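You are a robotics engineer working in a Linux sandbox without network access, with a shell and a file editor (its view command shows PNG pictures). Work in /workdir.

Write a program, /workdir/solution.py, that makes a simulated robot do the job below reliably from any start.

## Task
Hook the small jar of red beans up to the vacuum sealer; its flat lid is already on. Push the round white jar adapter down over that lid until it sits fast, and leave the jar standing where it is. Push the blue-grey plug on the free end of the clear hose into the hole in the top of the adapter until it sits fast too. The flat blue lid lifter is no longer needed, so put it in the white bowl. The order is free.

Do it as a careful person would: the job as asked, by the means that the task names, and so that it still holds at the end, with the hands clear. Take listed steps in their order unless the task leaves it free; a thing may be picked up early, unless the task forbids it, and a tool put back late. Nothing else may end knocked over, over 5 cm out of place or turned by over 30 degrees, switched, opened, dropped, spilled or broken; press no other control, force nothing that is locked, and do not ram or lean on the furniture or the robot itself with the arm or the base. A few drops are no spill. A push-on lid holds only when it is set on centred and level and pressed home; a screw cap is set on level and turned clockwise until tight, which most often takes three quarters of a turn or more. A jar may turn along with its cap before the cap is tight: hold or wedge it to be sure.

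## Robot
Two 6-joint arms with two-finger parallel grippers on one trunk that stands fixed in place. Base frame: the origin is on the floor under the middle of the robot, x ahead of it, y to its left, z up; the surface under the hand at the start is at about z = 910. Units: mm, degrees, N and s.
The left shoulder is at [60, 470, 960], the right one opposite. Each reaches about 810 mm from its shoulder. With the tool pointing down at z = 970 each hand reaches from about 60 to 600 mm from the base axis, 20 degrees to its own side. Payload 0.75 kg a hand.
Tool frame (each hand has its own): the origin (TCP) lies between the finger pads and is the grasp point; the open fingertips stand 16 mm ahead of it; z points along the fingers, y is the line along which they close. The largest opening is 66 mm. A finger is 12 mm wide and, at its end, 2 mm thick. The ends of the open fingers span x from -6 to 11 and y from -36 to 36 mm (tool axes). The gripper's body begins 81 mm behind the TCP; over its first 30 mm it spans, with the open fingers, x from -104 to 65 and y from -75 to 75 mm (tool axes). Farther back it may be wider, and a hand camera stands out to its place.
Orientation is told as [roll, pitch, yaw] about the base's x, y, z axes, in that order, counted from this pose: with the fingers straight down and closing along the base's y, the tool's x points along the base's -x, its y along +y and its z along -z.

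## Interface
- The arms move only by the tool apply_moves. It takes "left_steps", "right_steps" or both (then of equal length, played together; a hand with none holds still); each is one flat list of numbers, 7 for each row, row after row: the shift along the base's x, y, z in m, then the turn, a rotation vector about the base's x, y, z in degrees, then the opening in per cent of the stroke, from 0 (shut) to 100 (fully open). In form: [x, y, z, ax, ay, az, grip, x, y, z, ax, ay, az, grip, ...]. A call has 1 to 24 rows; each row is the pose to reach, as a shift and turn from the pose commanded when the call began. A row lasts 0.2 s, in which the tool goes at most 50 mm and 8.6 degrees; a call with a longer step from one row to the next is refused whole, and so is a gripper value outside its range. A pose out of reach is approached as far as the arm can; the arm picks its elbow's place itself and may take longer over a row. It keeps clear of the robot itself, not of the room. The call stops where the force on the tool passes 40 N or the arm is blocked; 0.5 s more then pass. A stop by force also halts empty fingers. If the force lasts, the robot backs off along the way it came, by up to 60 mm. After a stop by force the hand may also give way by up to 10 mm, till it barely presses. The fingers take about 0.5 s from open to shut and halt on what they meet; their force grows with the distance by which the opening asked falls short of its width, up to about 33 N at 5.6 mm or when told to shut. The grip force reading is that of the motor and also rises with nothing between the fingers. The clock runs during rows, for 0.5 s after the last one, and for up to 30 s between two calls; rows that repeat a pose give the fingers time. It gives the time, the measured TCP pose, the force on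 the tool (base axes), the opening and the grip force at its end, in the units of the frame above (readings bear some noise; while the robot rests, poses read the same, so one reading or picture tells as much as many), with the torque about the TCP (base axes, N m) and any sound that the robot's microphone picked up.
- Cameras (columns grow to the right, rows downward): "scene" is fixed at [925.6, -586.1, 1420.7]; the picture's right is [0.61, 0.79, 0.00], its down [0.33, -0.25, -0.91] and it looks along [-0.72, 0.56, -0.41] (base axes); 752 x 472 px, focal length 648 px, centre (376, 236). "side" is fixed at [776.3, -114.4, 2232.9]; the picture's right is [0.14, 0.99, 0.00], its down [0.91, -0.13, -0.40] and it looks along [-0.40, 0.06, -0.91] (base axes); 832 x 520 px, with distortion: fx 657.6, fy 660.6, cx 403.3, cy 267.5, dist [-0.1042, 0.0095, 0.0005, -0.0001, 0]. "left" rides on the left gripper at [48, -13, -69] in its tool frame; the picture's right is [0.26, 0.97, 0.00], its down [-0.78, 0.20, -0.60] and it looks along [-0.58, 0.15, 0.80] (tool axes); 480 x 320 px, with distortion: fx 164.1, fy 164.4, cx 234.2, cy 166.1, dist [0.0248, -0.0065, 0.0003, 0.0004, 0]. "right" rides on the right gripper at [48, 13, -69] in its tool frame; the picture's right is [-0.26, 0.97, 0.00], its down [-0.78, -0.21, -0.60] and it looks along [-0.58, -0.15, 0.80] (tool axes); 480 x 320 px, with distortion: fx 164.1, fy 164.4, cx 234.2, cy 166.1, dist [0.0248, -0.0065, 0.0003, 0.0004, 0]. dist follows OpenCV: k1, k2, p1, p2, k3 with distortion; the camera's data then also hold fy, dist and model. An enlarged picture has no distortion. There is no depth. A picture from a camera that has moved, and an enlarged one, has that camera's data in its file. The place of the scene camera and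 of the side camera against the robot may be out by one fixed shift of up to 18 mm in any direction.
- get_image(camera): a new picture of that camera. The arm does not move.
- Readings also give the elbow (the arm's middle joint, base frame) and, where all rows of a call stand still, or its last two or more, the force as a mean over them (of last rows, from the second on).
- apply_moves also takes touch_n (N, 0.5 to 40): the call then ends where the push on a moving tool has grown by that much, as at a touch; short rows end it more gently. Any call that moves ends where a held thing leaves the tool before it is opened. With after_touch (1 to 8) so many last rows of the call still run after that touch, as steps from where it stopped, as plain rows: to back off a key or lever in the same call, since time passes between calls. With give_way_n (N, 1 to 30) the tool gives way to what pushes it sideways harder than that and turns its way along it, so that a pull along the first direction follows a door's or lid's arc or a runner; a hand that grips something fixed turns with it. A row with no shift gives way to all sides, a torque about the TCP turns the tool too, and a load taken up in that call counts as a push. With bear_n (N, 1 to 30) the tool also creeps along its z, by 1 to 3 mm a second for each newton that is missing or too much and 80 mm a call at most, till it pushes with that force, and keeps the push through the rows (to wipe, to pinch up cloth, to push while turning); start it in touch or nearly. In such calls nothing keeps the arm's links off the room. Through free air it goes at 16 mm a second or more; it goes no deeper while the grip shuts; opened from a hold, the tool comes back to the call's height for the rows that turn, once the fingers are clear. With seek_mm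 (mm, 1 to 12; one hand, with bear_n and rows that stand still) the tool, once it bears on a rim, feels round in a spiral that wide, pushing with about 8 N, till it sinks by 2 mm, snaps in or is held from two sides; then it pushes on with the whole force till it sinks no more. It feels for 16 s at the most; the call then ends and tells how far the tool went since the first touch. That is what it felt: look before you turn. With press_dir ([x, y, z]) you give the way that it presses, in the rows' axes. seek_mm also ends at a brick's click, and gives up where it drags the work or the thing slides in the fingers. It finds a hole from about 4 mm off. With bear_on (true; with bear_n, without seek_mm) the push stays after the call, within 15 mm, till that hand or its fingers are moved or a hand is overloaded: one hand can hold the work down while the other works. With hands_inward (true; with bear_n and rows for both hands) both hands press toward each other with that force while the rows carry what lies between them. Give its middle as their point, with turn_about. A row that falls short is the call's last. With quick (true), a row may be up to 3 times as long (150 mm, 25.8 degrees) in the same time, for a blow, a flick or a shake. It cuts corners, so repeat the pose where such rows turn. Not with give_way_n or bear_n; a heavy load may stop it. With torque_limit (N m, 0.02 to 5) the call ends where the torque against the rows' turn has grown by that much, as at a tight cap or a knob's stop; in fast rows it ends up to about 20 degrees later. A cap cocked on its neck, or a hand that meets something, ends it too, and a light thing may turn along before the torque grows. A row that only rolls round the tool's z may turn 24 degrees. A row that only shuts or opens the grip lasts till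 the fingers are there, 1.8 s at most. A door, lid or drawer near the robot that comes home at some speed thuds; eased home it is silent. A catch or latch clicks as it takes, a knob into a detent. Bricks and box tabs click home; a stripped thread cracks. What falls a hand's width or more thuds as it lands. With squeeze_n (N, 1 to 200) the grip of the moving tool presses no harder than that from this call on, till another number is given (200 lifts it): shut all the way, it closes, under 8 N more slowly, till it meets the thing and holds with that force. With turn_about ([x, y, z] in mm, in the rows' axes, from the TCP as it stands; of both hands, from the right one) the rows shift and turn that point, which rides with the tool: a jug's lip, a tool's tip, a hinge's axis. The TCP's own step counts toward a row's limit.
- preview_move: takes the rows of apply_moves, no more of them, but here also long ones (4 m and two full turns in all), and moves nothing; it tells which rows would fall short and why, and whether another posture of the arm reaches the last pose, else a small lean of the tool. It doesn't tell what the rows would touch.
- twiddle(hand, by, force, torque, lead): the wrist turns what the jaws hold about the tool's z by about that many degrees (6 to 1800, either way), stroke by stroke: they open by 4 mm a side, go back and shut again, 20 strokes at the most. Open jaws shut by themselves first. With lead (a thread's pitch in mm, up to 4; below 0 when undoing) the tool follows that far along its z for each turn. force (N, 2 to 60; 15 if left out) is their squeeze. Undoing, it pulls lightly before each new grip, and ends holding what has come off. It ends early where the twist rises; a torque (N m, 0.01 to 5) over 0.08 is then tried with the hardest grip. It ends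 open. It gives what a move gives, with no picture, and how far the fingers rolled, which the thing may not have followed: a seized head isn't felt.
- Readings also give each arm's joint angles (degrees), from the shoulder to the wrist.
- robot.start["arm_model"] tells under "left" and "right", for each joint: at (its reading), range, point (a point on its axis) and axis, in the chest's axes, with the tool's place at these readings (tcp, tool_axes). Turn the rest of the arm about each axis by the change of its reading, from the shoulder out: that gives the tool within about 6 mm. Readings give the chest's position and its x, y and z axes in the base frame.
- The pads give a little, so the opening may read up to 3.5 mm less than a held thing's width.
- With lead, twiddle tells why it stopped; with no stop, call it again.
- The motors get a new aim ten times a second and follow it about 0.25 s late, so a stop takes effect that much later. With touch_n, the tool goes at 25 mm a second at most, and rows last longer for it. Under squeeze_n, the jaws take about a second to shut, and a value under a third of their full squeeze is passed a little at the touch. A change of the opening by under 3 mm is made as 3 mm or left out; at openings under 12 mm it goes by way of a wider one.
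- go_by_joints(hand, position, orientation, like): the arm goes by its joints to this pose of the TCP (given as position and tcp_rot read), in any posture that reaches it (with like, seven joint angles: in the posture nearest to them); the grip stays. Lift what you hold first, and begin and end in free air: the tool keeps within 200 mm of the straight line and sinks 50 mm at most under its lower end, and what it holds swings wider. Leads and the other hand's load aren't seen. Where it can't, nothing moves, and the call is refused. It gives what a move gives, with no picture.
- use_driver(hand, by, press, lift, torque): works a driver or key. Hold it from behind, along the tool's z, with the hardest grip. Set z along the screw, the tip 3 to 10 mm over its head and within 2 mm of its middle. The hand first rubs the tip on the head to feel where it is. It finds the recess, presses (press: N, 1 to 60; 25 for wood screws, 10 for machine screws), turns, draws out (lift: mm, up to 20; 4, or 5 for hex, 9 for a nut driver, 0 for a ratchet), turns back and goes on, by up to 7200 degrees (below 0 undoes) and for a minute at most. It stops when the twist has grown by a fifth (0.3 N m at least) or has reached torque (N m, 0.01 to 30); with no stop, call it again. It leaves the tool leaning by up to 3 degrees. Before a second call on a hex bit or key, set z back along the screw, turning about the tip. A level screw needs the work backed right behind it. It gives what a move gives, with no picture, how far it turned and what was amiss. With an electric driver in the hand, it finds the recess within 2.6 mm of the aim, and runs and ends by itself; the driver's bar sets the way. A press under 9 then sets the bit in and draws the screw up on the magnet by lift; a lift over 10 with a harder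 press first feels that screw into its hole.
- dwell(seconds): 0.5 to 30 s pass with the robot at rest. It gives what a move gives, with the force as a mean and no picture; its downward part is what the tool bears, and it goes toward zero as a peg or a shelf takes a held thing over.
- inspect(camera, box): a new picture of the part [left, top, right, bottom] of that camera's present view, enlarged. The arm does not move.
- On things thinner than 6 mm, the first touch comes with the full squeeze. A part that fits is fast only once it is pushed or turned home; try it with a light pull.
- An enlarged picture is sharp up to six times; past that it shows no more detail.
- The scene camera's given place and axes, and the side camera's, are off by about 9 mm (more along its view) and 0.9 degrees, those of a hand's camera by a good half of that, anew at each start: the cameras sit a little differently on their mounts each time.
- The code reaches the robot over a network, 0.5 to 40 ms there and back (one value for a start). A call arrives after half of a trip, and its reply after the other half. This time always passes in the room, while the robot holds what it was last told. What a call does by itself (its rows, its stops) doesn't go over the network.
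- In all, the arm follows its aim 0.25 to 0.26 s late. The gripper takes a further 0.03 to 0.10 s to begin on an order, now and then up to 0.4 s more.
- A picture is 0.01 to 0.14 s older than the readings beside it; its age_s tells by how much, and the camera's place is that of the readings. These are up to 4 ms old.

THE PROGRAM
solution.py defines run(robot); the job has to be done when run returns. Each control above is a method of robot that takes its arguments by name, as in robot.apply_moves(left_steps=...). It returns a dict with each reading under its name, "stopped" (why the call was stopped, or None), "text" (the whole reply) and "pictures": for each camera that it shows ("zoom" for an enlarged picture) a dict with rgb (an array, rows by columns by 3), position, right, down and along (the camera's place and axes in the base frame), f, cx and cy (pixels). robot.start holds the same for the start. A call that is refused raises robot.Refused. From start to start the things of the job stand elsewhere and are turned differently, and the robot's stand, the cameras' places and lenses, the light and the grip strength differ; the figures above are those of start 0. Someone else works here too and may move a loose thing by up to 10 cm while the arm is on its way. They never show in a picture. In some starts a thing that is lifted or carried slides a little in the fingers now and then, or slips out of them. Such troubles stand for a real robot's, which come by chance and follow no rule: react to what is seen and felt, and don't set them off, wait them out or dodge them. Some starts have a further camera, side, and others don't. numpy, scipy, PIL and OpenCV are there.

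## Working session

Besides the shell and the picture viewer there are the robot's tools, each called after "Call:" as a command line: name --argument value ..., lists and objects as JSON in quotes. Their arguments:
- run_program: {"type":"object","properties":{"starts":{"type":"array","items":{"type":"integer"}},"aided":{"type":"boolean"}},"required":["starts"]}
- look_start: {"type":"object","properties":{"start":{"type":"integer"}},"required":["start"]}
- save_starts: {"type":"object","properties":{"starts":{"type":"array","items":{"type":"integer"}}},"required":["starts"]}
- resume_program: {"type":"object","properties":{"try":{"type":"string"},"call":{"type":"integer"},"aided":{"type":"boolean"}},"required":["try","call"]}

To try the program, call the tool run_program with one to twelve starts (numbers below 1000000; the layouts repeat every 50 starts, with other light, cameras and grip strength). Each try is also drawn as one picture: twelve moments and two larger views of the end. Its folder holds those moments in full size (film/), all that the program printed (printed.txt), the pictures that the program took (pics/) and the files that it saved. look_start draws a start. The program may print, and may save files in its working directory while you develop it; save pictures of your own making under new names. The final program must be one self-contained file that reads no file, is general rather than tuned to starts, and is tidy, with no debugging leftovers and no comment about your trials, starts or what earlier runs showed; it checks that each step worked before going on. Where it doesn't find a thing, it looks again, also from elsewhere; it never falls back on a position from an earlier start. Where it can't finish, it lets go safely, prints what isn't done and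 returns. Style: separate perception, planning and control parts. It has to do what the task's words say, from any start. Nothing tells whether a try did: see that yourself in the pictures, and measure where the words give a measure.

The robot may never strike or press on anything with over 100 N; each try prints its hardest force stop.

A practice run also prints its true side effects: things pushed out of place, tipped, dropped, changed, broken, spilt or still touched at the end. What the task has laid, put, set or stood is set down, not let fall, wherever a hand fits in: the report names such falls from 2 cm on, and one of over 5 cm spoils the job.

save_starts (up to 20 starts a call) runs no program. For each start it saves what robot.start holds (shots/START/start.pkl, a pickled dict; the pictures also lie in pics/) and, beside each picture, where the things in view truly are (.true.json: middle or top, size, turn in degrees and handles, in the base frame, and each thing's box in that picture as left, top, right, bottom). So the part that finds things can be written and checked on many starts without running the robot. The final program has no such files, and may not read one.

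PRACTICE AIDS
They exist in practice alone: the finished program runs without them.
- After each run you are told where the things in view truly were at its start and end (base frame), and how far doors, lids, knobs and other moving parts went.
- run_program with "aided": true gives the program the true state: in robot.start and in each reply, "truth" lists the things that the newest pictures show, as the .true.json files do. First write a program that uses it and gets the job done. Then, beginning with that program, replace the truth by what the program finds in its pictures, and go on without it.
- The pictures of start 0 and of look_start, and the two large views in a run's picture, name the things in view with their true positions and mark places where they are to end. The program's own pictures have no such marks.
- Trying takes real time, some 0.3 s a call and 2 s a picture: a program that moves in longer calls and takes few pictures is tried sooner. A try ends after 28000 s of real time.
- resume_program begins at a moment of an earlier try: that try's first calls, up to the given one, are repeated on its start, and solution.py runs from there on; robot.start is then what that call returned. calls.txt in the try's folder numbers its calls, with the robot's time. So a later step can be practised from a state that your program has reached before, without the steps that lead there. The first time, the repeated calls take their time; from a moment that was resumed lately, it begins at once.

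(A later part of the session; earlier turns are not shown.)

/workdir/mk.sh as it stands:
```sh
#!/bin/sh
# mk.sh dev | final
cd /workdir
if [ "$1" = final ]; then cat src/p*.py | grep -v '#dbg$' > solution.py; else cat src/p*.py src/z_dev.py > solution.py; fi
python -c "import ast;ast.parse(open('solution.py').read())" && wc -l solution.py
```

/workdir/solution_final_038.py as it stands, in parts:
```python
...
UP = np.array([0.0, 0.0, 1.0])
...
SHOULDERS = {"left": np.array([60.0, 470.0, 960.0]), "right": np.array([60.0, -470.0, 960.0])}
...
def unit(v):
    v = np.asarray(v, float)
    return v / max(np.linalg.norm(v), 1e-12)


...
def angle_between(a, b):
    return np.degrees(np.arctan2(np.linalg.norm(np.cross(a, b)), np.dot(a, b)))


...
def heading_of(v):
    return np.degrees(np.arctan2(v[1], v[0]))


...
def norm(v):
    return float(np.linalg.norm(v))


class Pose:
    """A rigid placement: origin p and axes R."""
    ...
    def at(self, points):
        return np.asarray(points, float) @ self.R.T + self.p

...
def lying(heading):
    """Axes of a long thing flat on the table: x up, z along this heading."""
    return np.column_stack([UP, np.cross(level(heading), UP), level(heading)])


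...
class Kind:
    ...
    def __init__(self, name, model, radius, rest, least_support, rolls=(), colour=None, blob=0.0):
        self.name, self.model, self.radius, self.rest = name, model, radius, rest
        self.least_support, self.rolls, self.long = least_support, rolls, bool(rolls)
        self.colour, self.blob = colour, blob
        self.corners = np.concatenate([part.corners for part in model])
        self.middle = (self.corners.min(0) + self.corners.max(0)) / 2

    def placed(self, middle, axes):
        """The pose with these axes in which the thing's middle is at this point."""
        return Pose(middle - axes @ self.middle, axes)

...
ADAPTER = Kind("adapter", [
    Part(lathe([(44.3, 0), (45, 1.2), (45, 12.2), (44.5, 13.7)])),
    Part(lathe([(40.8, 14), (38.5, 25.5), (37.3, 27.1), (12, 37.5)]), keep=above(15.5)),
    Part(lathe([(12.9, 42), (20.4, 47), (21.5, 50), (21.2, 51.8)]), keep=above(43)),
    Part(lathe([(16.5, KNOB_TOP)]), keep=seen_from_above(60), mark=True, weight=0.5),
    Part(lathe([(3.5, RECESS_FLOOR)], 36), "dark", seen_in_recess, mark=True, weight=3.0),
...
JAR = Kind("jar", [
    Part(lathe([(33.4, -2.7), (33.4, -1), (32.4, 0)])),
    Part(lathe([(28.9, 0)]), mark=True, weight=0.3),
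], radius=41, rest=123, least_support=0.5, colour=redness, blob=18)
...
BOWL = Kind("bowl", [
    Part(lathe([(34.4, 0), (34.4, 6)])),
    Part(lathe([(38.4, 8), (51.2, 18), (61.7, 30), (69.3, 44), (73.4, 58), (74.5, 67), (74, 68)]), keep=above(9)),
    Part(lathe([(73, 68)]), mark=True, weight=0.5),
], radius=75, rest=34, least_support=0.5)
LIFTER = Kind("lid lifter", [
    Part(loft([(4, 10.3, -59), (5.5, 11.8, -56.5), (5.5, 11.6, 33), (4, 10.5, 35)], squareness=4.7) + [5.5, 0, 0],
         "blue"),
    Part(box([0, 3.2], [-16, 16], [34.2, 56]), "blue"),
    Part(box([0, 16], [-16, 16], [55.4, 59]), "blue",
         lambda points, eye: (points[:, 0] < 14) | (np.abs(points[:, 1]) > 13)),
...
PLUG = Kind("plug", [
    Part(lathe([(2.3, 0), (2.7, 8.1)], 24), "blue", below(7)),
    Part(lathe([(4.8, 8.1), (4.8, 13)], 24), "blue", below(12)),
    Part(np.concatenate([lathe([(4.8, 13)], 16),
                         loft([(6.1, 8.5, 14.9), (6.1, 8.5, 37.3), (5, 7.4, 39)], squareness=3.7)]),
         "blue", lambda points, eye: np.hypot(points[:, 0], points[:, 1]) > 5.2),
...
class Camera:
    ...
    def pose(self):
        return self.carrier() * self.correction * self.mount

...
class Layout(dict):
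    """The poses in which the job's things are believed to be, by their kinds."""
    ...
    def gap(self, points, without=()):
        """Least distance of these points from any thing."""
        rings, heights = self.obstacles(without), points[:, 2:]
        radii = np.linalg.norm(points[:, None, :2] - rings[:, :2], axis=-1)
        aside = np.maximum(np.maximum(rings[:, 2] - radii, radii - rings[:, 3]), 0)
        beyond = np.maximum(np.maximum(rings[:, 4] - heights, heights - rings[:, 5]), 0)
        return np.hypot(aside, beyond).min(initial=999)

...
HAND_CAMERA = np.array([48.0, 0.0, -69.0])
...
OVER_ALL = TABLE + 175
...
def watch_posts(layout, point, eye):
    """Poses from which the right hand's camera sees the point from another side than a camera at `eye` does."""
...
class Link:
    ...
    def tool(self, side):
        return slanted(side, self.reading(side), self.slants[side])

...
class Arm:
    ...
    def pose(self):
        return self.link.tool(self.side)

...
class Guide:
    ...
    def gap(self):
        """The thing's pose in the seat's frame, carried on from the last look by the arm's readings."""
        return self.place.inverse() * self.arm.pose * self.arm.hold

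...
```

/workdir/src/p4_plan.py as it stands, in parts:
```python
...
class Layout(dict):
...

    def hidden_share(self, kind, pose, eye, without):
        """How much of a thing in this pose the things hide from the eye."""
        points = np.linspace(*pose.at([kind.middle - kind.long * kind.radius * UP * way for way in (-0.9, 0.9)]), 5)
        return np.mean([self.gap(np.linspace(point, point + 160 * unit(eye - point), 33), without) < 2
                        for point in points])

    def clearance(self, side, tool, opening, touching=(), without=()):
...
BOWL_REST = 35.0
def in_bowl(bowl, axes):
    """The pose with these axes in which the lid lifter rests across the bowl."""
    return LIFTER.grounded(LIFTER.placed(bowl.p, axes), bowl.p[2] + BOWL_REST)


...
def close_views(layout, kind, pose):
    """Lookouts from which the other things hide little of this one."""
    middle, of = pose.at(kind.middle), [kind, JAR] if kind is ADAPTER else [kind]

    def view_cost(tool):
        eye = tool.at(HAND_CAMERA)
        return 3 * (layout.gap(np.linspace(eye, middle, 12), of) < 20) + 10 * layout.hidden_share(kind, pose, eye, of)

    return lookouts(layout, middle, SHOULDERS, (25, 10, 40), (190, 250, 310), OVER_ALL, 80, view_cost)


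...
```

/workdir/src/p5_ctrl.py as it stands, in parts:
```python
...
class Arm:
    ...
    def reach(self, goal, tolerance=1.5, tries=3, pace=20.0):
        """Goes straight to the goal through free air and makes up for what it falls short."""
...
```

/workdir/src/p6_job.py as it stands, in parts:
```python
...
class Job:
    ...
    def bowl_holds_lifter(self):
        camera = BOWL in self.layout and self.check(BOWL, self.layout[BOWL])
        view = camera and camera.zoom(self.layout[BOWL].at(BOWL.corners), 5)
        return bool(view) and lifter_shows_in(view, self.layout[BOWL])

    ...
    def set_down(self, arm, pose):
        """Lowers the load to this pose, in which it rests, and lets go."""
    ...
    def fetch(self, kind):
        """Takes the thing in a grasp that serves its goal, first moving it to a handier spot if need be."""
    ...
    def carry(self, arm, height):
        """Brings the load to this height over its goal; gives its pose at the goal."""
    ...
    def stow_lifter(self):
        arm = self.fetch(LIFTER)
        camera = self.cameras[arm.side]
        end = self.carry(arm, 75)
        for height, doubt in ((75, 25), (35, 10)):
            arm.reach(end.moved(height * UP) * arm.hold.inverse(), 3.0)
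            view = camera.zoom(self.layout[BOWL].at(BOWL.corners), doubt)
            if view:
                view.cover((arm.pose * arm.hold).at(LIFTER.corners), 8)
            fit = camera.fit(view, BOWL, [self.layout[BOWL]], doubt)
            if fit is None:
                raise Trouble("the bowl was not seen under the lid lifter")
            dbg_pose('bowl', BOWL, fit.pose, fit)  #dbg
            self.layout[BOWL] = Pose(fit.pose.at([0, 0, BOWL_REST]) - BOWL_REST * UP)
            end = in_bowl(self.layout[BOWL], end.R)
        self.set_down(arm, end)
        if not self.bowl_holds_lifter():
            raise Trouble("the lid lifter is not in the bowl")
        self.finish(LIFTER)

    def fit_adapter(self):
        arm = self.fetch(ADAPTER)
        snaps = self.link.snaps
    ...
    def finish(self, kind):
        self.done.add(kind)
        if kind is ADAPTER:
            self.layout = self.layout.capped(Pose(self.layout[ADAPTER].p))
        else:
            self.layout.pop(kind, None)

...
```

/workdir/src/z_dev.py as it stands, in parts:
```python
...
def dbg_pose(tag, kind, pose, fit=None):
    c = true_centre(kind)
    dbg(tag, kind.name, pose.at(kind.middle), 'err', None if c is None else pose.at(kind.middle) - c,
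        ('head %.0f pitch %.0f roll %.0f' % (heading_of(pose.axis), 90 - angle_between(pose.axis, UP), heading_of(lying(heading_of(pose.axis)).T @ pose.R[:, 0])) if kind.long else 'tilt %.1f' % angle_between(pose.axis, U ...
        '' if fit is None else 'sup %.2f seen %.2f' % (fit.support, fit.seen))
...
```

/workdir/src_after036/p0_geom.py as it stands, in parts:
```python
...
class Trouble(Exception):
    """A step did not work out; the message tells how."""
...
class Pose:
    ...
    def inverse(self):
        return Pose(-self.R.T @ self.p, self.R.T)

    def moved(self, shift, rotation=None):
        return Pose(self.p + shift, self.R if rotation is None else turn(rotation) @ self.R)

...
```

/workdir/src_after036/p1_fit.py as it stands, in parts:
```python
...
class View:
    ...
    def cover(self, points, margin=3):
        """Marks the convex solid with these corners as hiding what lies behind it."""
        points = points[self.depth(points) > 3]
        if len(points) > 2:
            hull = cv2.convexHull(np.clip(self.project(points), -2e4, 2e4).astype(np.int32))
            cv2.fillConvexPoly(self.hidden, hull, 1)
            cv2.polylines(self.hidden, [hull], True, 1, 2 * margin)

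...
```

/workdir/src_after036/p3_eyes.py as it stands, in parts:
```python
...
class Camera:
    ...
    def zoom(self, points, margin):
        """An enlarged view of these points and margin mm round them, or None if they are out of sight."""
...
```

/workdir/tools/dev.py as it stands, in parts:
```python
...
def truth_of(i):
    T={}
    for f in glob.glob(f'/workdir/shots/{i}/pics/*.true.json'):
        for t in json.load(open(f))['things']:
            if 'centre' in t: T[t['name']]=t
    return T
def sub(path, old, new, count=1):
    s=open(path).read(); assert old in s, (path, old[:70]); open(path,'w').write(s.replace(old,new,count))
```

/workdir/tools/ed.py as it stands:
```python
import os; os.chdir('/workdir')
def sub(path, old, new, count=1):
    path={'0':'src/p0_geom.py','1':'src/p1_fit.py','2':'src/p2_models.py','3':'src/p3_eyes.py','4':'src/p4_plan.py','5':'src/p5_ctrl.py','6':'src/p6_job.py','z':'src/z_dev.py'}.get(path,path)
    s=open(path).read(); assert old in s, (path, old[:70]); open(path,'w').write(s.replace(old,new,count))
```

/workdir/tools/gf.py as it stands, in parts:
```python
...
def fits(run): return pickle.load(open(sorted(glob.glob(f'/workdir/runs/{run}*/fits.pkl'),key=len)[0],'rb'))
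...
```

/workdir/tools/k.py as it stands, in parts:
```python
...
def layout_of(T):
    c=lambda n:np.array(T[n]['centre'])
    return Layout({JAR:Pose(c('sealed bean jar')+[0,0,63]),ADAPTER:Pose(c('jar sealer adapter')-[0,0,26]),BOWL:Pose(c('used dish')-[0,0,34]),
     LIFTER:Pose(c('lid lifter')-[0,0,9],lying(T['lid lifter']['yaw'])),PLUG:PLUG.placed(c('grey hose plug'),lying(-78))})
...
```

```bash
cd /workdir && python - <<'EOF'
exec(open('/workdir/tools/ed.py').read())
sub('4', '''    def hidden_share(self, kind, pose, eye, without):
        """How much of a thing in this pose the things hide from the eye."""
        points = np.linspace(*pose.at([kind.middle - kind.long * kind.radius * UP * way for way in (-0.9, 0.9)]), 5)
        return np.mean([self.gap(np.linspace(point, point + 160 * unit(eye - point), 33), without) < 2
                        for point in points])
''', '''    def hidden_share(self, points, eye, without):
        """The share of these points that the things hide from the eye."""
        sights = (np.linspace(point, point + 160 * unit(eye - point), 33) for point in points)
        return np.mean([self.gap(sight, without) < 2 for sight in sights])
''')
sub('4', '''        return 3 * (layout.gap(np.linspace(eye, middle, 12), of) < 20) + 10 * layout.hidden_share(kind, pose, eye, of)
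''', '''        grazes = layout.gap(np.linspace(eye, middle, 12), of) < 20
        return 3 * grazes + 10 * layout.hidden_share(pose.at(kind.spine), eye, of)
''')
sub('2', '''        self.middle = (self.corners.min(0) + self.corners.max(0)) / 2
''', '''        self.middle = (self.corners.min(0) + self.corners.max(0)) / 2
        self.spine = self.middle + np.outer(np.linspace(-0.9, 0.9, 5) if self.long else [0], radius * UP)
''')
EOF
./mk.sh dev; cat tools/dev.py | head -20; cat > tools/k6.py <<'EOF'
__n=__name__; __name__='x'
exec(open('/workdir/tools/k.py').read())
old={}; exec(open('/workdir/solution_final_038.py').read(), old)
def oldL(L): 
    m={k.name:old[n] for n,k in (('JAR',JAR),('ADAPTER',ADAPTER),('BOWL',BOWL),('LIFTER',LIFTER),('PLUG',PLUG))}
    return old['Layout']({m[k.name]:old['Pose'](p.p,p.R) for k,p in L.items()}), m
def d(side,tool,pt): return '%s sw%d t%d d%d'%(side[0],round((heading_of(tool.axis)-heading_of(pt-SHOULDERS[side])+180)%360-180),round(angle_between(tool.axis,-UP)),round(norm(tool.at(HAND_CAMERA)-pt)))
same=0; tt=0
for i in range(50):
    T=truth_of(i); T.setdefault('grey hose plug',{'centre':[442,339,916]}); L=layout_of(T); O,m=oldL(L)
    for k in L:
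        pt=L[k].at(k.middle); t0=time.time(); v=close_views(L,k,L[k]); tt=max(tt,time.time()-t0)
        ko=m[k.name]; o=old['lookouts'](O,pt,SHOULDERS,(25,10,40),(190,250,310),OVER_ALL,[ko,m['jar']] if k is ADAPTER else [ko])
        if norm(v[0][1].p-o[0][1].p)<1: same+=1
        else: print(i,k.name,'old',d(*o[0],pt),'new',d(*v[0],pt),'2nd',d(*v[1],pt))
        if i in (0,1): print('   ',i,k.name,'first',d(*v[0],pt),'old2',d(*o[5],pt),'new2',d(*v[1],pt))
    a=watch_posts(L,L[JAR].p,np.array([900,-500,1400])); b=old['watch_posts'](O,L[JAR].p,np.array([900,-500,1400]))
    assert len(a)==len(b) and all(norm(x.p-y.p)<1 for x,y in zip(a,b)), i
print(same,tt)
for name,li,bo,hd in (('042',(371,-164),(400,-227),10),('043',(548,-183),(474,-261),178)):
    L=Layout({BOWL:Pose([*bo,910]),LIFTER:LIFTER.placed(np.array([*li,919.]),lying(hd))}); pt=L[LIFTER].at(LIFTER.middle)
    print(name,[(d(s,t,pt),L.hidden_share(L[LIFTER].at(LIFTER.spine),t.at(HAND_CAMERA),[LIFTER])) for s,t in close_views(L,LIFTER,L[LIFTER])[:3]])
EOF
python tools/k6.py
```

```text
2088 solution.py
import glob,pickle,sys,os,json,time
for f in sorted(glob.glob('/workdir/src/p*.py')): exec(compile(open(f).read(),f,'exec'))
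def dbg(*a): pass
keep_fit=dbg_pose=dbg_look=dbg
np.set_printoptions(precision=2,suppress=True,linewidth=200)
_L={}
def log(run):
    if run not in _L: _L[run]=pickle.load(open(sorted(glob.glob(f'/workdir/runs/{run}*/log.pkl'),key=len)[0],'rb'))
    return _L[run]
def entry(run,n): return [e for e in log(run) if e['n']==n][0]
def draw(view,items,sc=1.0,text='',crop=None,gain=1):
    im=cv2.resize(view.rgb[...,::-1],None,fx=sc,fy=sc,interpolation=cv2.INTER_CUBIC if sc>=1 else cv2.INTER_AREA)
    if gain!=1: im=(255*(im/255.)**(1/gain)).astype('u1')
    for model,pose,*col in items:
        o=Outline(view,model,pose,spacing=6/sc)
        for p,s in zip(o.pixels,view.shows(o.pixels)):
            q=(p+.5)*sc-.5
            if abs(q).max()<5000: cv2.circle(im,(int(q[0]*16),int(q[1]*16)),12,(col[0] if col else (0,0,255)) if s else (0,200,0),-1,cv2.LINE_AA,4)
    if crop is not None: im=im[int(crop[1]*sc):int(crop[3]*sc),int(crop[0]*sc):int(crop[2]*sc)].copy()
    cv2.putText(im,text,(3,13),0,0.42,(0,0,0),3); cv2.putText(im,text,(3,13),0,0.42,(0,255,255),1)
    0 jar first l sw0 t25 d190 old2 l sw0 t10 d190 new2 l sw-60 t25 d190
    0 adapter first r sw0 t25 d250 old2 l sw20 t25 d250 new2 l sw0 t25 d250
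    0 bowl first r sw0 t25 d250 old2 r sw0 t10 d250 new2 r sw-60 t25 d250
    0 lid lifter first l sw0 t25 d250 old2 r sw20 t25 d250 new2 r sw0 t25 d250
    0 plug first l sw0 t10 d250 old2 l sw40 t25 d310 new2 l sw-40 t25 d310
    1 jar first l sw0 t25 d190 old2 l sw0 t10 d190 new2 l sw-60 t25 d190
    1 adapter first l sw0 t25 d250 old2 l sw-20 t25 d310 new2 r sw0 t25 d250
    1 bowl first r sw0 t10 d250 old2 r sw-40 t10 d250 new2 r sw-60 t25 d250
    1 lid lifter first l sw0 t25 d250 old2 l sw40 t25 d250 new2 r sw0 t25 d250
    1 plug first l sw0 t10 d250 old2 l sw40 t25 d310 new2 l sw-40 t25 d310
20 lid lifter old r sw-40 t10 d250 new r sw-80 t25 d250 2nd r sw80 t25 d250
26 bowl old r sw-40 t10 d250 new r sw80 t25 d250 2nd r sw-80 t25 d250
248 0.09186458587646484
042 [('r sw-60 t25 d250', np.float64(0.0)), ('l sw0 t40 d310', np.float64(0.0)), ('r sw-80 t40 d310', np.float64(0.0))]
043 [('r sw-60 t40 d310', np.float64(0.0)), ('r sw-40 t25 d250', np.float64(0.0)), ('r sw20 t25 d250', np.float64(0.6))]
```

```bash
cd /workdir && python - <<'EOF'
exec(open('/workdir/tools/ed.py').read())
sub('4', 'OVER_ALL, 80, view_cost)', 'OVER_ALL, 60, view_cost)')
EOF
./mk.sh dev; python tools/k6.py | grep -v '^    '
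```

```text
2088 solution.py
20 lid lifter old r sw-40 t10 d250 new r sw-60 t25 d250 2nd r sw60 t25 d250
26 bowl old r sw-40 t10 d250 new r sw-60 t25 d250 2nd r sw60 t25 d250
248 0.09049105644226074
042 [('r sw-60 t25 d250', np.float64(0.0)), ('l sw0 t40 d310', np.float64(0.0)), ('r sw-40 t40 d310', np.float64(0.2))]
043 [('r sw-60 t40 d310', np.float64(0.0)), ('r sw-40 t25 d250', np.float64(0.0)), ('r sw20 t25 d250', np.float64(0.6))]
```

Call:
resume_program --try "040_start403" --call 159 --aided true

```text
start 403: the program ran to its end; ended at 1176 s after 520 calls; force stops 0; side effects: none; picture: runs/044_start403/film.png
truly, at the start (base frame, mm): sealed bean jar middle [424.0, 199.0, 971.0], turned -118.0 degrees; jar sealer adapter middle [430.0, 9.0, 936.0], turned 173.0 degrees; lid lifter middle [417.0, -91.0, 919.0], turned 8.0 degrees; used dish top [407.0, -236.0, 918.0], turned 166.0 degrees; sealed bean jar lid middle [424.0, 199.0, 1032.0], turned 172.0 degrees; grey hose plug middle [492.0, 289.0, 916.0], turned -78.0 degrees; used dish middle [407.0, -236.0, 944.0], turned 166.0 degrees; spare jar lid middle [595.0, -435.0, 912.0], turned -50.0 degrees; clear hose middle [659.0, 240.0, 956.0]; empty pint jar middle [640.0, -650.0, 971.0], turned -80.0 degrees; top right unit drawer middle [507.0, -505.0, 781.0], slid to 0.0 (shut 0.0, open 475.0)
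truly, at the end (base frame, mm): sealed bean jar middle [424.0, 199.0, 971.0], turned -118.0 degrees; jar sealer adapter middle [424.0, 199.0, 1044.0], turned 169.0 degrees; lid lifter middle [400.0, -227.0, 952.0], turned 14.0 degrees; used dish top [402.0, -227.0, 918.0], turned 164.0 degrees; grey hose plug middle [424.0, 199.0, 1077.0], turned 74.0 degrees; used dish middle [402.0, -227.0, 944.0], turned 164.0 degrees; spare jar lid middle [595.0, -435.0, 912.0], turned -50.0 degrees; clear hose middle [612.0, 222.0, 1067.0]; empty pint jar middle [640.0, -650.0, 971.0], turned -80.0 degrees; top right unit drawer middle [507.0, -505.0, 781.0], slid to 0.0 (shut 0.0, open 475.0); kitchen scale tare button middle [514.0, 775.0, 929.0], slid to -0.0 (shut 0.0, open 2.0); bent used jar lid middle [575.0, -728.0, 914.0], turned 110.0 degrees
truly, parts that move: top right unit drawer slides from 0 (shut) to 475 (open) mm: 0 at the start, 0 to 0 on the way, 0 at the end; kitchen scale tare button slides from 0 (shut) to 2 (open) mm: -0 at the start, -0 to -0 on the way, -0 at the end; sealer lid turns from 0 (shut) to 100 (open) degrees: -0 at the start, -0 to -0 on the way, -0 at the end; right middle cupboard door turns from 0 (shut) to 108 (open) degrees: 0 at the start, 0 to 0 on the way, 0 at the end; sealer lock lever turns from 0 (shut) to 75 (open) degrees: 0 at the start, 0 to 0 on the way, 0 at the end; vacuum button slides from 0 (shut) to 2 (open) mm: -0 at the start, -0 to -0 on the way, -0 at the end; seal button slides from 0 (shut) to 2 (open) mm: -0 at the start, -0 to -0 on the way, -0 at the end; stop button slides from 0 (shut) to 2 (open) mm: -0 at the start, -0 to -0 on the way, -0 at the end
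Trouble: the bowl was not seen under the lid lifter
Trouble: the bowl was not seen under the lid lifter
Trouble: the bowl was not seen under the lid lifter
Trouble: the right arm was stopped in row 6 (right hand): the held thing left the tool; the commanded pose is now the measured one
Trouble: the right arm was stopped in row 4 (right hand): the held thing left the tool; the commanded pose is now the measured one
516 1176s END cpu 225
```

```bash
cd /workdir && grep -v -e 'travel miss' -e slant -e mount -e glimpse -e 'left jar' -e 'left plug' -e standoff runs/044_start403/dbg.txt | cut -c1-170 | head -75; python - <<'EOF'
import pickle, numpy as np
np.set_printoptions(precision=0, suppress=True, linewidth=200)
F = pickle.load(open('runs/044_start403/fits.pkl','rb'))
for f in F:
    if f['kind']=='bowl' and f['cam']=='right' and f['opening']<40: print(f['n'], f['cam'], f['pose'][0], 'sup %.2f seen %.2f'%(f['support'], f['seen']), 'cam', f['view'][0])
EOF
```

```text
  0  262s RESUMED ['scene', 'side', 'left', 'right'] ['left_elbow', 'left_finger_force', 'left_ft_force', 'left_joint angles', 'left_opening', 'left_position', 'left_tcp_
 16  282s check right bowl [ 400.3 -236.4  934.9] err [ 0.3 -9.4 -9.1] tilt 0.0 sup 0.65 seen 0.73
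 20  291s FIND lid lifter
 37  330s check right lid lifter [ 373.9 -178.1  910.3] err [  2.9 -14.1  -8.7] head 13 pitch -1 roll -2 sup 0.78 seen 1.00
 41  342s slide left [12.2 68.9  0. ] [-69.  60.  37.   2.  38.  47.]
 56  370s bear 3 [ 326.2 -166.5  937.4] [4.0, -7.8, 8.9] snaps 1 None ja[424 199 971] t0 ad[ 424  199 1044] t0 pl[492 289 916] t90 li[ 371 -166  919] t0 bo[ 400 -227  944
 57  373s dragged [12.2 68.9  0. ] [ 333.  -103.2  937.7] [8.8, -20.9, 8.7] li[ 379 -107  919] t0
 66  392s check right lid lifter [ 383.1 -110.4  909.9] err [  3.1 -10.4  -9.1] head 14 pitch 1 roll -1 sup 0.93 seen 1.00
 66  392s take lid lifter right final False cost 3.2 [ 60.  31.  84. -36.  56.  61.]
 79  421s bear 2 [ 386.6 -109.5  933.5] [4.1, 9.4, 2.8] snaps 1 None li[ 380 -100  919] t0
 79  421s miss [ 4.2 -1.6  1.7]
 80  422s width 22.9
 83  426s hold lid lifter [10.8  0.  18.9] moved [-0.2 -0.1 -0.7] turned [-1.8  0.1  0.9] sup 0.93 seen 0.61
 88  431s lowered li[400  14 919] t1
 91  434s released li[400  14 919] t0
 96  448s check left lid lifter [403.1  19.2 918.7] err [ 3.1  5.2 -0.3] head 13 pitch -2 roll -0 sup 0.84 seen 1.00
 97  458s take lid lifter right final True cost 2.5 [ 61.  52.  47. -25.  63.  57.]
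111  478s bear 2 [426.6   3.7 926.9] [8.6, 16.4, 8.1] snaps 1 None 
111  478s miss [0.4 1.9 2.2]
112  480s width 22.9
114  485s carried lid lifter [ 40.   7.  92. -14.  54.  32.]
116  486s bowl bowl [ 404.2 -239.2  936.5] err [  4.2 -12.2  -7.5] tilt 2.9 sup 0.89 seen 0.29
119  489s TROUBLE the bowl was not seen under the lid lifter
123  497s hold lid lifter [20.1  0.   6.7] moved [ 0.4 -0.3  1.4] turned [-1.9 -1.   1.7] sup 0.98 seen 0.40
128  502s lowered li[401  14 919] t1
131  505s released li[401  14 919] t0
145  528s WIDE bowl 0.6525298452376372
146  528s check right bowl [ 399.2 -234.9  935.8] err [-0.8 -7.9 -8.2] tilt 1.9 sup 0.58 seen 0.88
152  546s check right bowl [ 400.3 -234.   938.4] err [ 0.3 -7.  -5.6] tilt 1.4 sup 0.67 seen 1.00
153  546s blue share [-0.12, -0.06, -0.03, -0.02, -0.01]
156  555s check left lid lifter [403.6  17.6 919.1] err [2.6 3.6 0.1] head 11 pitch -2 roll 0 sup 0.86 seen 1.00
160  572s take lid lifter right final True cost 2.5 [ 61.  52.  47. -25.  63.  58.]
174  593s bear 2 [428.9   8.2 927.1] [5.7, 13.5, 15.7] snaps 1 None 
174  593s miss [ 3.2 -2.7  0.9]
175  594s width 22.9
178  600s carried lid lifter [ 40.   8.  91. -15.  54.  33.]
180  602s bowl bowl [ 406.4 -238.7  936. ] err [  6.4 -11.7  -8. ] tilt 1.6 sup 0.94 seen 0.25
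183  605s TROUBLE the bowl was not seen under the lid lifter
187  612s hold lid lifter [23.1  0.   4.6] moved [-0.1 -0.4  2.5] turned [-0.4 -3.5  0.6] sup 0.99 seen 0.35
191  616s lowered li[403  13 920] t1
194  619s released li[403  13 919] t0
208  642s WIDE bowl 0.6932666279131446
208  642s check right bowl [ 405.2 -231.7  938.7] err [ 5.2 -4.7 -5.3] tilt 0.0 sup 0.69 seen 0.97
214  658s check right bowl [ 403.1 -231.1  937.7] err [ 3.1 -4.1 -6.3] tilt 2.2 sup 0.66 seen 1.00
215  658s blue share [-0.12, -0.06, -0.03, -0.02, -0.01]
218  668s check left lid lifter [405.5  17.2 919.2] err [2.5 4.2 0.2] head 11 pitch -2 roll -0 sup 0.84 seen 1.00
221  684s take lid lifter right final True cost 2.5 [ 61.  52.  46. -25.  63.  57.]
235  704s bear 2 [430.2   6.3 926.8] [1.3, 7.4, 12.0] snaps 1 None 
235  704s miss [ 2.  -1.2  1.2]
236  705s width 22.9
239  712s carried lid lifter [ 40.   9.  90. -15.  55.  33.]
241  713s bowl bowl [ 406.  -238.5  936. ] err [  6.  -11.5  -8. ] tilt 1.0 sup 0.96 seen 0.23
243  715s TROUBLE the bowl was not seen under the lid lifter
247  723s hold lid lifter [23.   0.   4.8] moved [-2.  -0.3  1.1] turned [-1.9  0.8  0.9] sup 0.99 seen 0.38
252  728s lowered li[401  12 920] t1
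255  731s released li[401  12 919] t0
269  753s WIDE bowl 0.6891361038020681
269  753s check right bowl [ 405.2 -232.1  938.7] err [ 5.2 -5.1 -5.3] tilt 0.1 sup 0.69 seen 0.96
276  770s WIDE bowl 0.685336273863066
276  770s check right bowl [ 402.7 -230.8  937.8] err [ 2.7 -3.8 -6.2] tilt 2.2 sup 0.69 seen 1.00
277  770s blue share [-0.12, -0.06, -0.03, -0.02, -0.01]
280  780s check left lid lifter [404.1  16.3 919.3] err [3.1 4.3 0.3] head 11 pitch -3 roll 1 sup 0.83 seen 1.00
283  795s take lid lifter right final True cost 2.5 [ 61.  52.  47. -25.  63.  58.]
297  816s bear 2 [429.    6.6 926.8] [5.1, 12.4, 15.7] snaps 1 None 
297  816s miss [ 2.4 -2.4  1. ]
298  817s width 22.9
301  822s >> stopped in row 6 (right hand): the held thing left the tool; the commanded pose is now the measured one
301  822s TROUBLE the right arm was stopped in row 6 (right hand): the held thing left the tool; the commanded pose is now the measured one
318  847s WIDE bowl 0.70377158466654
318  847s check right bowl [ 404.9 -231.7  939. ] err [ 4.9 -4.7 -5. ] tilt 0.1 sup 0.70 seen 1.00
325  864s WIDE bowl 0.6589332450055462
325  864s check right bowl [ 402.  -232.   937.5] err [ 2.  -5.  -6.5] tilt 1.4 sup 0.66 seen 1.00
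326  864s blue share [-0.12, -0.06, -0.03, -0.02, -0.01]
329  874s check left lid lifter [425.  -39.3 914.5] err [ 4.   2.7 -1.5] head 23 pitch 2 roll 177 sup 0.93 seen 1.00
332  886s take lid lifter right final True cost 1.7 [ 52.  47.  52. -11.  63.  33.]
116 right [ 403. -240.  903.] sup 0.89 seen 0.29 cam [ 339. -239. 1066.]
119 right [ 403. -239.  903.] sup 0.98 seen 0.11 cam [ 346. -242. 1026.]
180 right [ 406. -239.  902.] sup 0.94 seen 0.25 cam [ 344. -237. 1066.]
183 right [ 406. -239.  903.] sup 0.00 seen 0.00 cam [ 350. -240. 1023.]
241 right [ 406. -239.  902.] sup 0.96 seen 0.23 cam [ 348. -233. 1067.]
243 right [ 405. -238.  903.] sup 0.98 seen 0.11 cam [ 348. -240. 1026.]
402 right [ 403. -237.  904.] sup 0.85 seen 0.32 cam [ 354. -235. 1082.]
406 right [ 403. -237.  905.] sup 0.93 seen 0.17 cam [ 357. -239. 1040.]
```

```bash
cd /workdir && grep -h 'bowl bowl' runs/0[23]*/dbg.txt runs/040*/dbg.txt | awk '{print $NF}' | paste - - | sort -k2 -n | head -12 | tr '\n' ';'; echo; grep -h 'bowl bowl' runs/0[23]*/dbg.txt runs/040*/dbg.txt | wc -l; grep -l 'bowl was not seen' runs/*/printed.txt; grep -v -e 'travel miss' -e slant -e mount -e glimpse -e 'left jar' -e 'left plug' -e standoff runs/044_start403/dbg.txt | cut -c1-170 | sed -n 76,100p
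```

```text
0.27	0.16;0.29	0.25;0.35	0.26;0.35	0.29;0.36	0.29;0.36	0.29;0.36	0.30;0.38	0.30;0.38	0.31;0.37	0.32;0.39	0.32;0.38	0.33;
124
runs/021_start28/printed.txt
runs/044_start403/printed.txt
347  906s bear 2 [445.  -43.6 926.6] [12.5, 16.2, 7.2] snaps 1 None li[421 -42 916] t176
347  906s miss [ 1.8 -1.  -1.8]
348  908s width 22.9
350  910s >> stopped in row 4 (right hand): the held thing left the tool; the commanded pose is now the measured one
350  910s TROUBLE the right arm was stopped in row 4 (right hand): the held thing left the tool; the commanded pose is now the measured one
366  935s check right bowl [ 404.9 -231.8  939.1] err [ 4.9 -4.8 -4.9] tilt 0.2 sup 0.66 seen 1.00
373  951s WIDE bowl 0.6633699382416283
373  951s check right bowl [ 401.7 -232.   937.5] err [ 1.7 -5.  -6.5] tilt 1.2 sup 0.66 seen 1.00
374  951s blue share [-0.13, -0.06, -0.03, -0.02, -0.01]
377  956s check right lid lifter [443.7 -44.4 912.3] err [ 6.7 -6.4 -3.7] head 19 pitch 3 roll 179 sup 0.99 seen 1.00
382  977s take lid lifter right final True cost 1.7 [ 51.  49.  49. -11.  65.  35.]
397  997s bear 2 [460.8 -42.3 926.8] [8.0, 11.0, 14.9] snaps 1 None li[437 -38 916] t176
397  997s miss [ 1.2 -0.9 -1.7]
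398  998s width 22.9
400 1004s carried lid lifter [37. 15. 81. -7. 66. 21.]
402 1005s bowl bowl [ 403.7 -236.5  937.6] err [ 3.7 -9.5 -6.4] tilt 2.3 sup 0.85 seen 0.32
406 1009s bowl bowl [ 402.7 -236.8  938.8] err [ 2.7 -9.8 -5.2] tilt 0.3 sup 0.93 seen 0.17
407 1009s hold lid lifter [22.9  0.   4.3] moved [ 1.4 -0.4 -1.6] turned [-0.1 -3.5 -0.1] sup 0.99 seen 0.29
412 1014s lowered li[ 402 -227  954] t179 bo[ 403 -227  945] t2
415 1017s released li[ 400 -227  952] t177 bo[ 402 -227  944] t0
419 1021s WIDE bowl 0.6462568583446539
419 1021s check right bowl [ 402.8 -232.8  935.8] err [ 0.8 -5.8 -8.2] tilt 0.5 sup 0.65 seen 1.00
420 1021s blue share [-0.1, -0.04, 0.76, 0.83, 0.85]
421 1028s take plug left final False cost 0.5 [-11.  29.  87. -34.  57. -95.]
437 1051s bear 2 [492.2 288.7 928.1] [2.3, 1.0, 9.6] snaps 1 None 
```

```bash
cd /workdir && for f in runs/0[1-4]*/dbg.txt; do n=$(grep -c 'width ' $f); s=$(grep -c -e 'TROUBLE.*left the tool' -e 'TROUBLE.*slipped' $f); if [ $s -gt 0 ]; then echo "$f lifts $n slips $s : $(grep -e ' take ' -e 'TROUBLE.*left the tool' -e 'TROUBLE.*slipped' $f | awk '{if ($3=="take") printf "%s%s ", substr($4,1,2), ($0 ~ /True/ ? "" : "r"); else printf "X "}')"; fi; done; ls runs/0[1-4]*/dbg.txt | wc -l; grep -l -e 'left the tool' -e slipped runs/03[789]*/printed.txt
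```

```text
runs/020_start16/dbg.txt lifts 5 slips 1 : li li adr ad pl X pl 
runs/020_start3/dbg.txt lifts 4 slips 1 : ad li pl X pl 
runs/020_start7/dbg.txt lifts 3 slips 1 : li li X ad li li li pl li X li li li li li li li li li li li li 
runs/023_start11/dbg.txt lifts 4 slips 1 : li li ad X ad pl 
runs/023_start24/dbg.txt lifts 4 slips 1 : li ad X ad pl 
runs/024_start48/dbg.txt lifts 5 slips 1 : li adr X adr ad pl 
runs/026_start64/dbg.txt lifts 4 slips 1 : li li X li ad pl 
runs/036_start143/dbg.txt lifts 9 slips 4 : li ad plr X plr X plr pl X pl X plr pl 
runs/040_start415/dbg.txt lifts 4 slips 1 : li X li ad pl 
runs/040_start419/dbg.txt lifts 3 slips 1 : li li X X ad X X X X X X pl 
runs/040_start422/dbg.txt lifts 4 slips 1 : li ad X ad pl 
runs/043_start419/dbg.txt lifts 6 slips 2 : lir X lir X ad lir li pl 
runs/044_start403/dbg.txt lifts 9 slips 2 : lir li li li li X li X li plr pl 
85
```

```bash
cd /workdir && python - <<'EOF'
exec(open('/workdir/tools/ed.py').read())
sub('6', '''        arm = self.fetch(LIFTER)
        camera = self.cameras[arm.side]
        end = self.carry(arm, 75)
        for height, doubt in ((75, 25), (35, 10)):
            arm.reach(end.moved(height * UP) * arm.hold.inverse(), 3.0)
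            view = camera.zoom(self.layout[BOWL].at(BOWL.corners), doubt)
            if view:
                view.cover((arm.pose * arm.hold).at(LIFTER.corners), 8)
            fit = camera.fit(view, BOWL, [self.layout[BOWL]], doubt)
            if fit is None:
                raise Trouble("the bowl was not seen under the lid lifter")
            dbg_pose('bowl', BOWL, fit.pose, fit)  #dbg
            self.layout[BOWL] = Pose(fit.pose.at([0, 0, BOWL_REST]) - BOWL_REST * UP)
            end = in_bowl(self.layout[BOWL], end.R)
        self.set_down(arm, end)
        if not self.bowl_holds_lifter():
            raise Trouble("the lid lifter is not in the bowl")
        self.finish(LIFTER)
''', '''        arm = self.fetch(LIFTER)
        axes = self.carry(arm, 75).R
        if not self.sight_bowl(arm, axes, 75, 25):
            raise Trouble("the bowl was not seen under the lid lifter")
        self.sight_bowl(arm, axes, 35, 10)
        self.set_down(arm, in_bowl(self.layout[BOWL], axes))
        if not self.bowl_holds_lifter():
            raise Trouble("the lid lifter is not in the bowl")
        self.finish(LIFTER)

    def sight_bowl(self, arm, axes, height, doubt):
        """Holds the lid lifter this high over the bowl and measures the bowl past it; tells whether it was seen."""
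        camera = self.cameras[arm.side]
        arm.reach(in_bowl(self.layout[BOWL], axes).moved(height * UP) * arm.hold.inverse(), 3.0)
        if view := camera.zoom(self.layout[BOWL].at(BOWL.corners), doubt):
            view.cover((arm.pose * arm.hold).at(LIFTER.corners), 8)
        if fit := camera.fit(view, BOWL, [self.layout[BOWL]], doubt):
            dbg_pose('bowl', BOWL, fit.pose, fit)  #dbg
            self.layout[BOWL] = Pose(fit.pose.at([0, 0, BOWL_REST]) - BOWL_REST * UP)
        return bool(fit)
''')
EOF
./mk.sh dev; grep -n 'class Fit' -A8 src/p1_fit.py; grep -n 'class View' -A6 src/p1_fit.py | head -12; (timeout 560 python tools/k.py 0 25 > view/k_a.txt 2>&1 & timeout 560 python tools/k.py 25 50 > view/k_b.txt 2>&1; wait); cat view/k_a.txt view/k_b.txt | wc -l; grep -e NONE -e NOROUTE -e Error view/k_a.txt view/k_b.txt | cut -c1-250
```

```text
2090 solution.py
213:class Fit:
214-    """A fitted pose, the share of its outline that lies on edges and the share that is in view."""
215-
216-    def __init__(self, pose, support=0.0, seen=0.0, spread=None):
217-        self.pose, self.support, self.seen, self.spread = pose, support, seen, spread
218-
219-
220-def refine(view, model, pose, prior, sigmas, reach=6.0):
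221-    """Pulls the model onto the nearby edges; sigmas (mm in base axes, degrees in its own) tie it to the prior."""
5:class View:
6-    """An undistorted picture with its camera."""
7-
8-    def __init__(self, rgb, f, centre, pose):
9-        self.rgb, self.f, self.centre, self.pose = rgb, f, np.array(centre, float), pose
10-        self.size = np.array(rgb.shape[1::-1])
11-        self.hidden = np.zeros(rgb.shape[:2], np.uint8)
50
```

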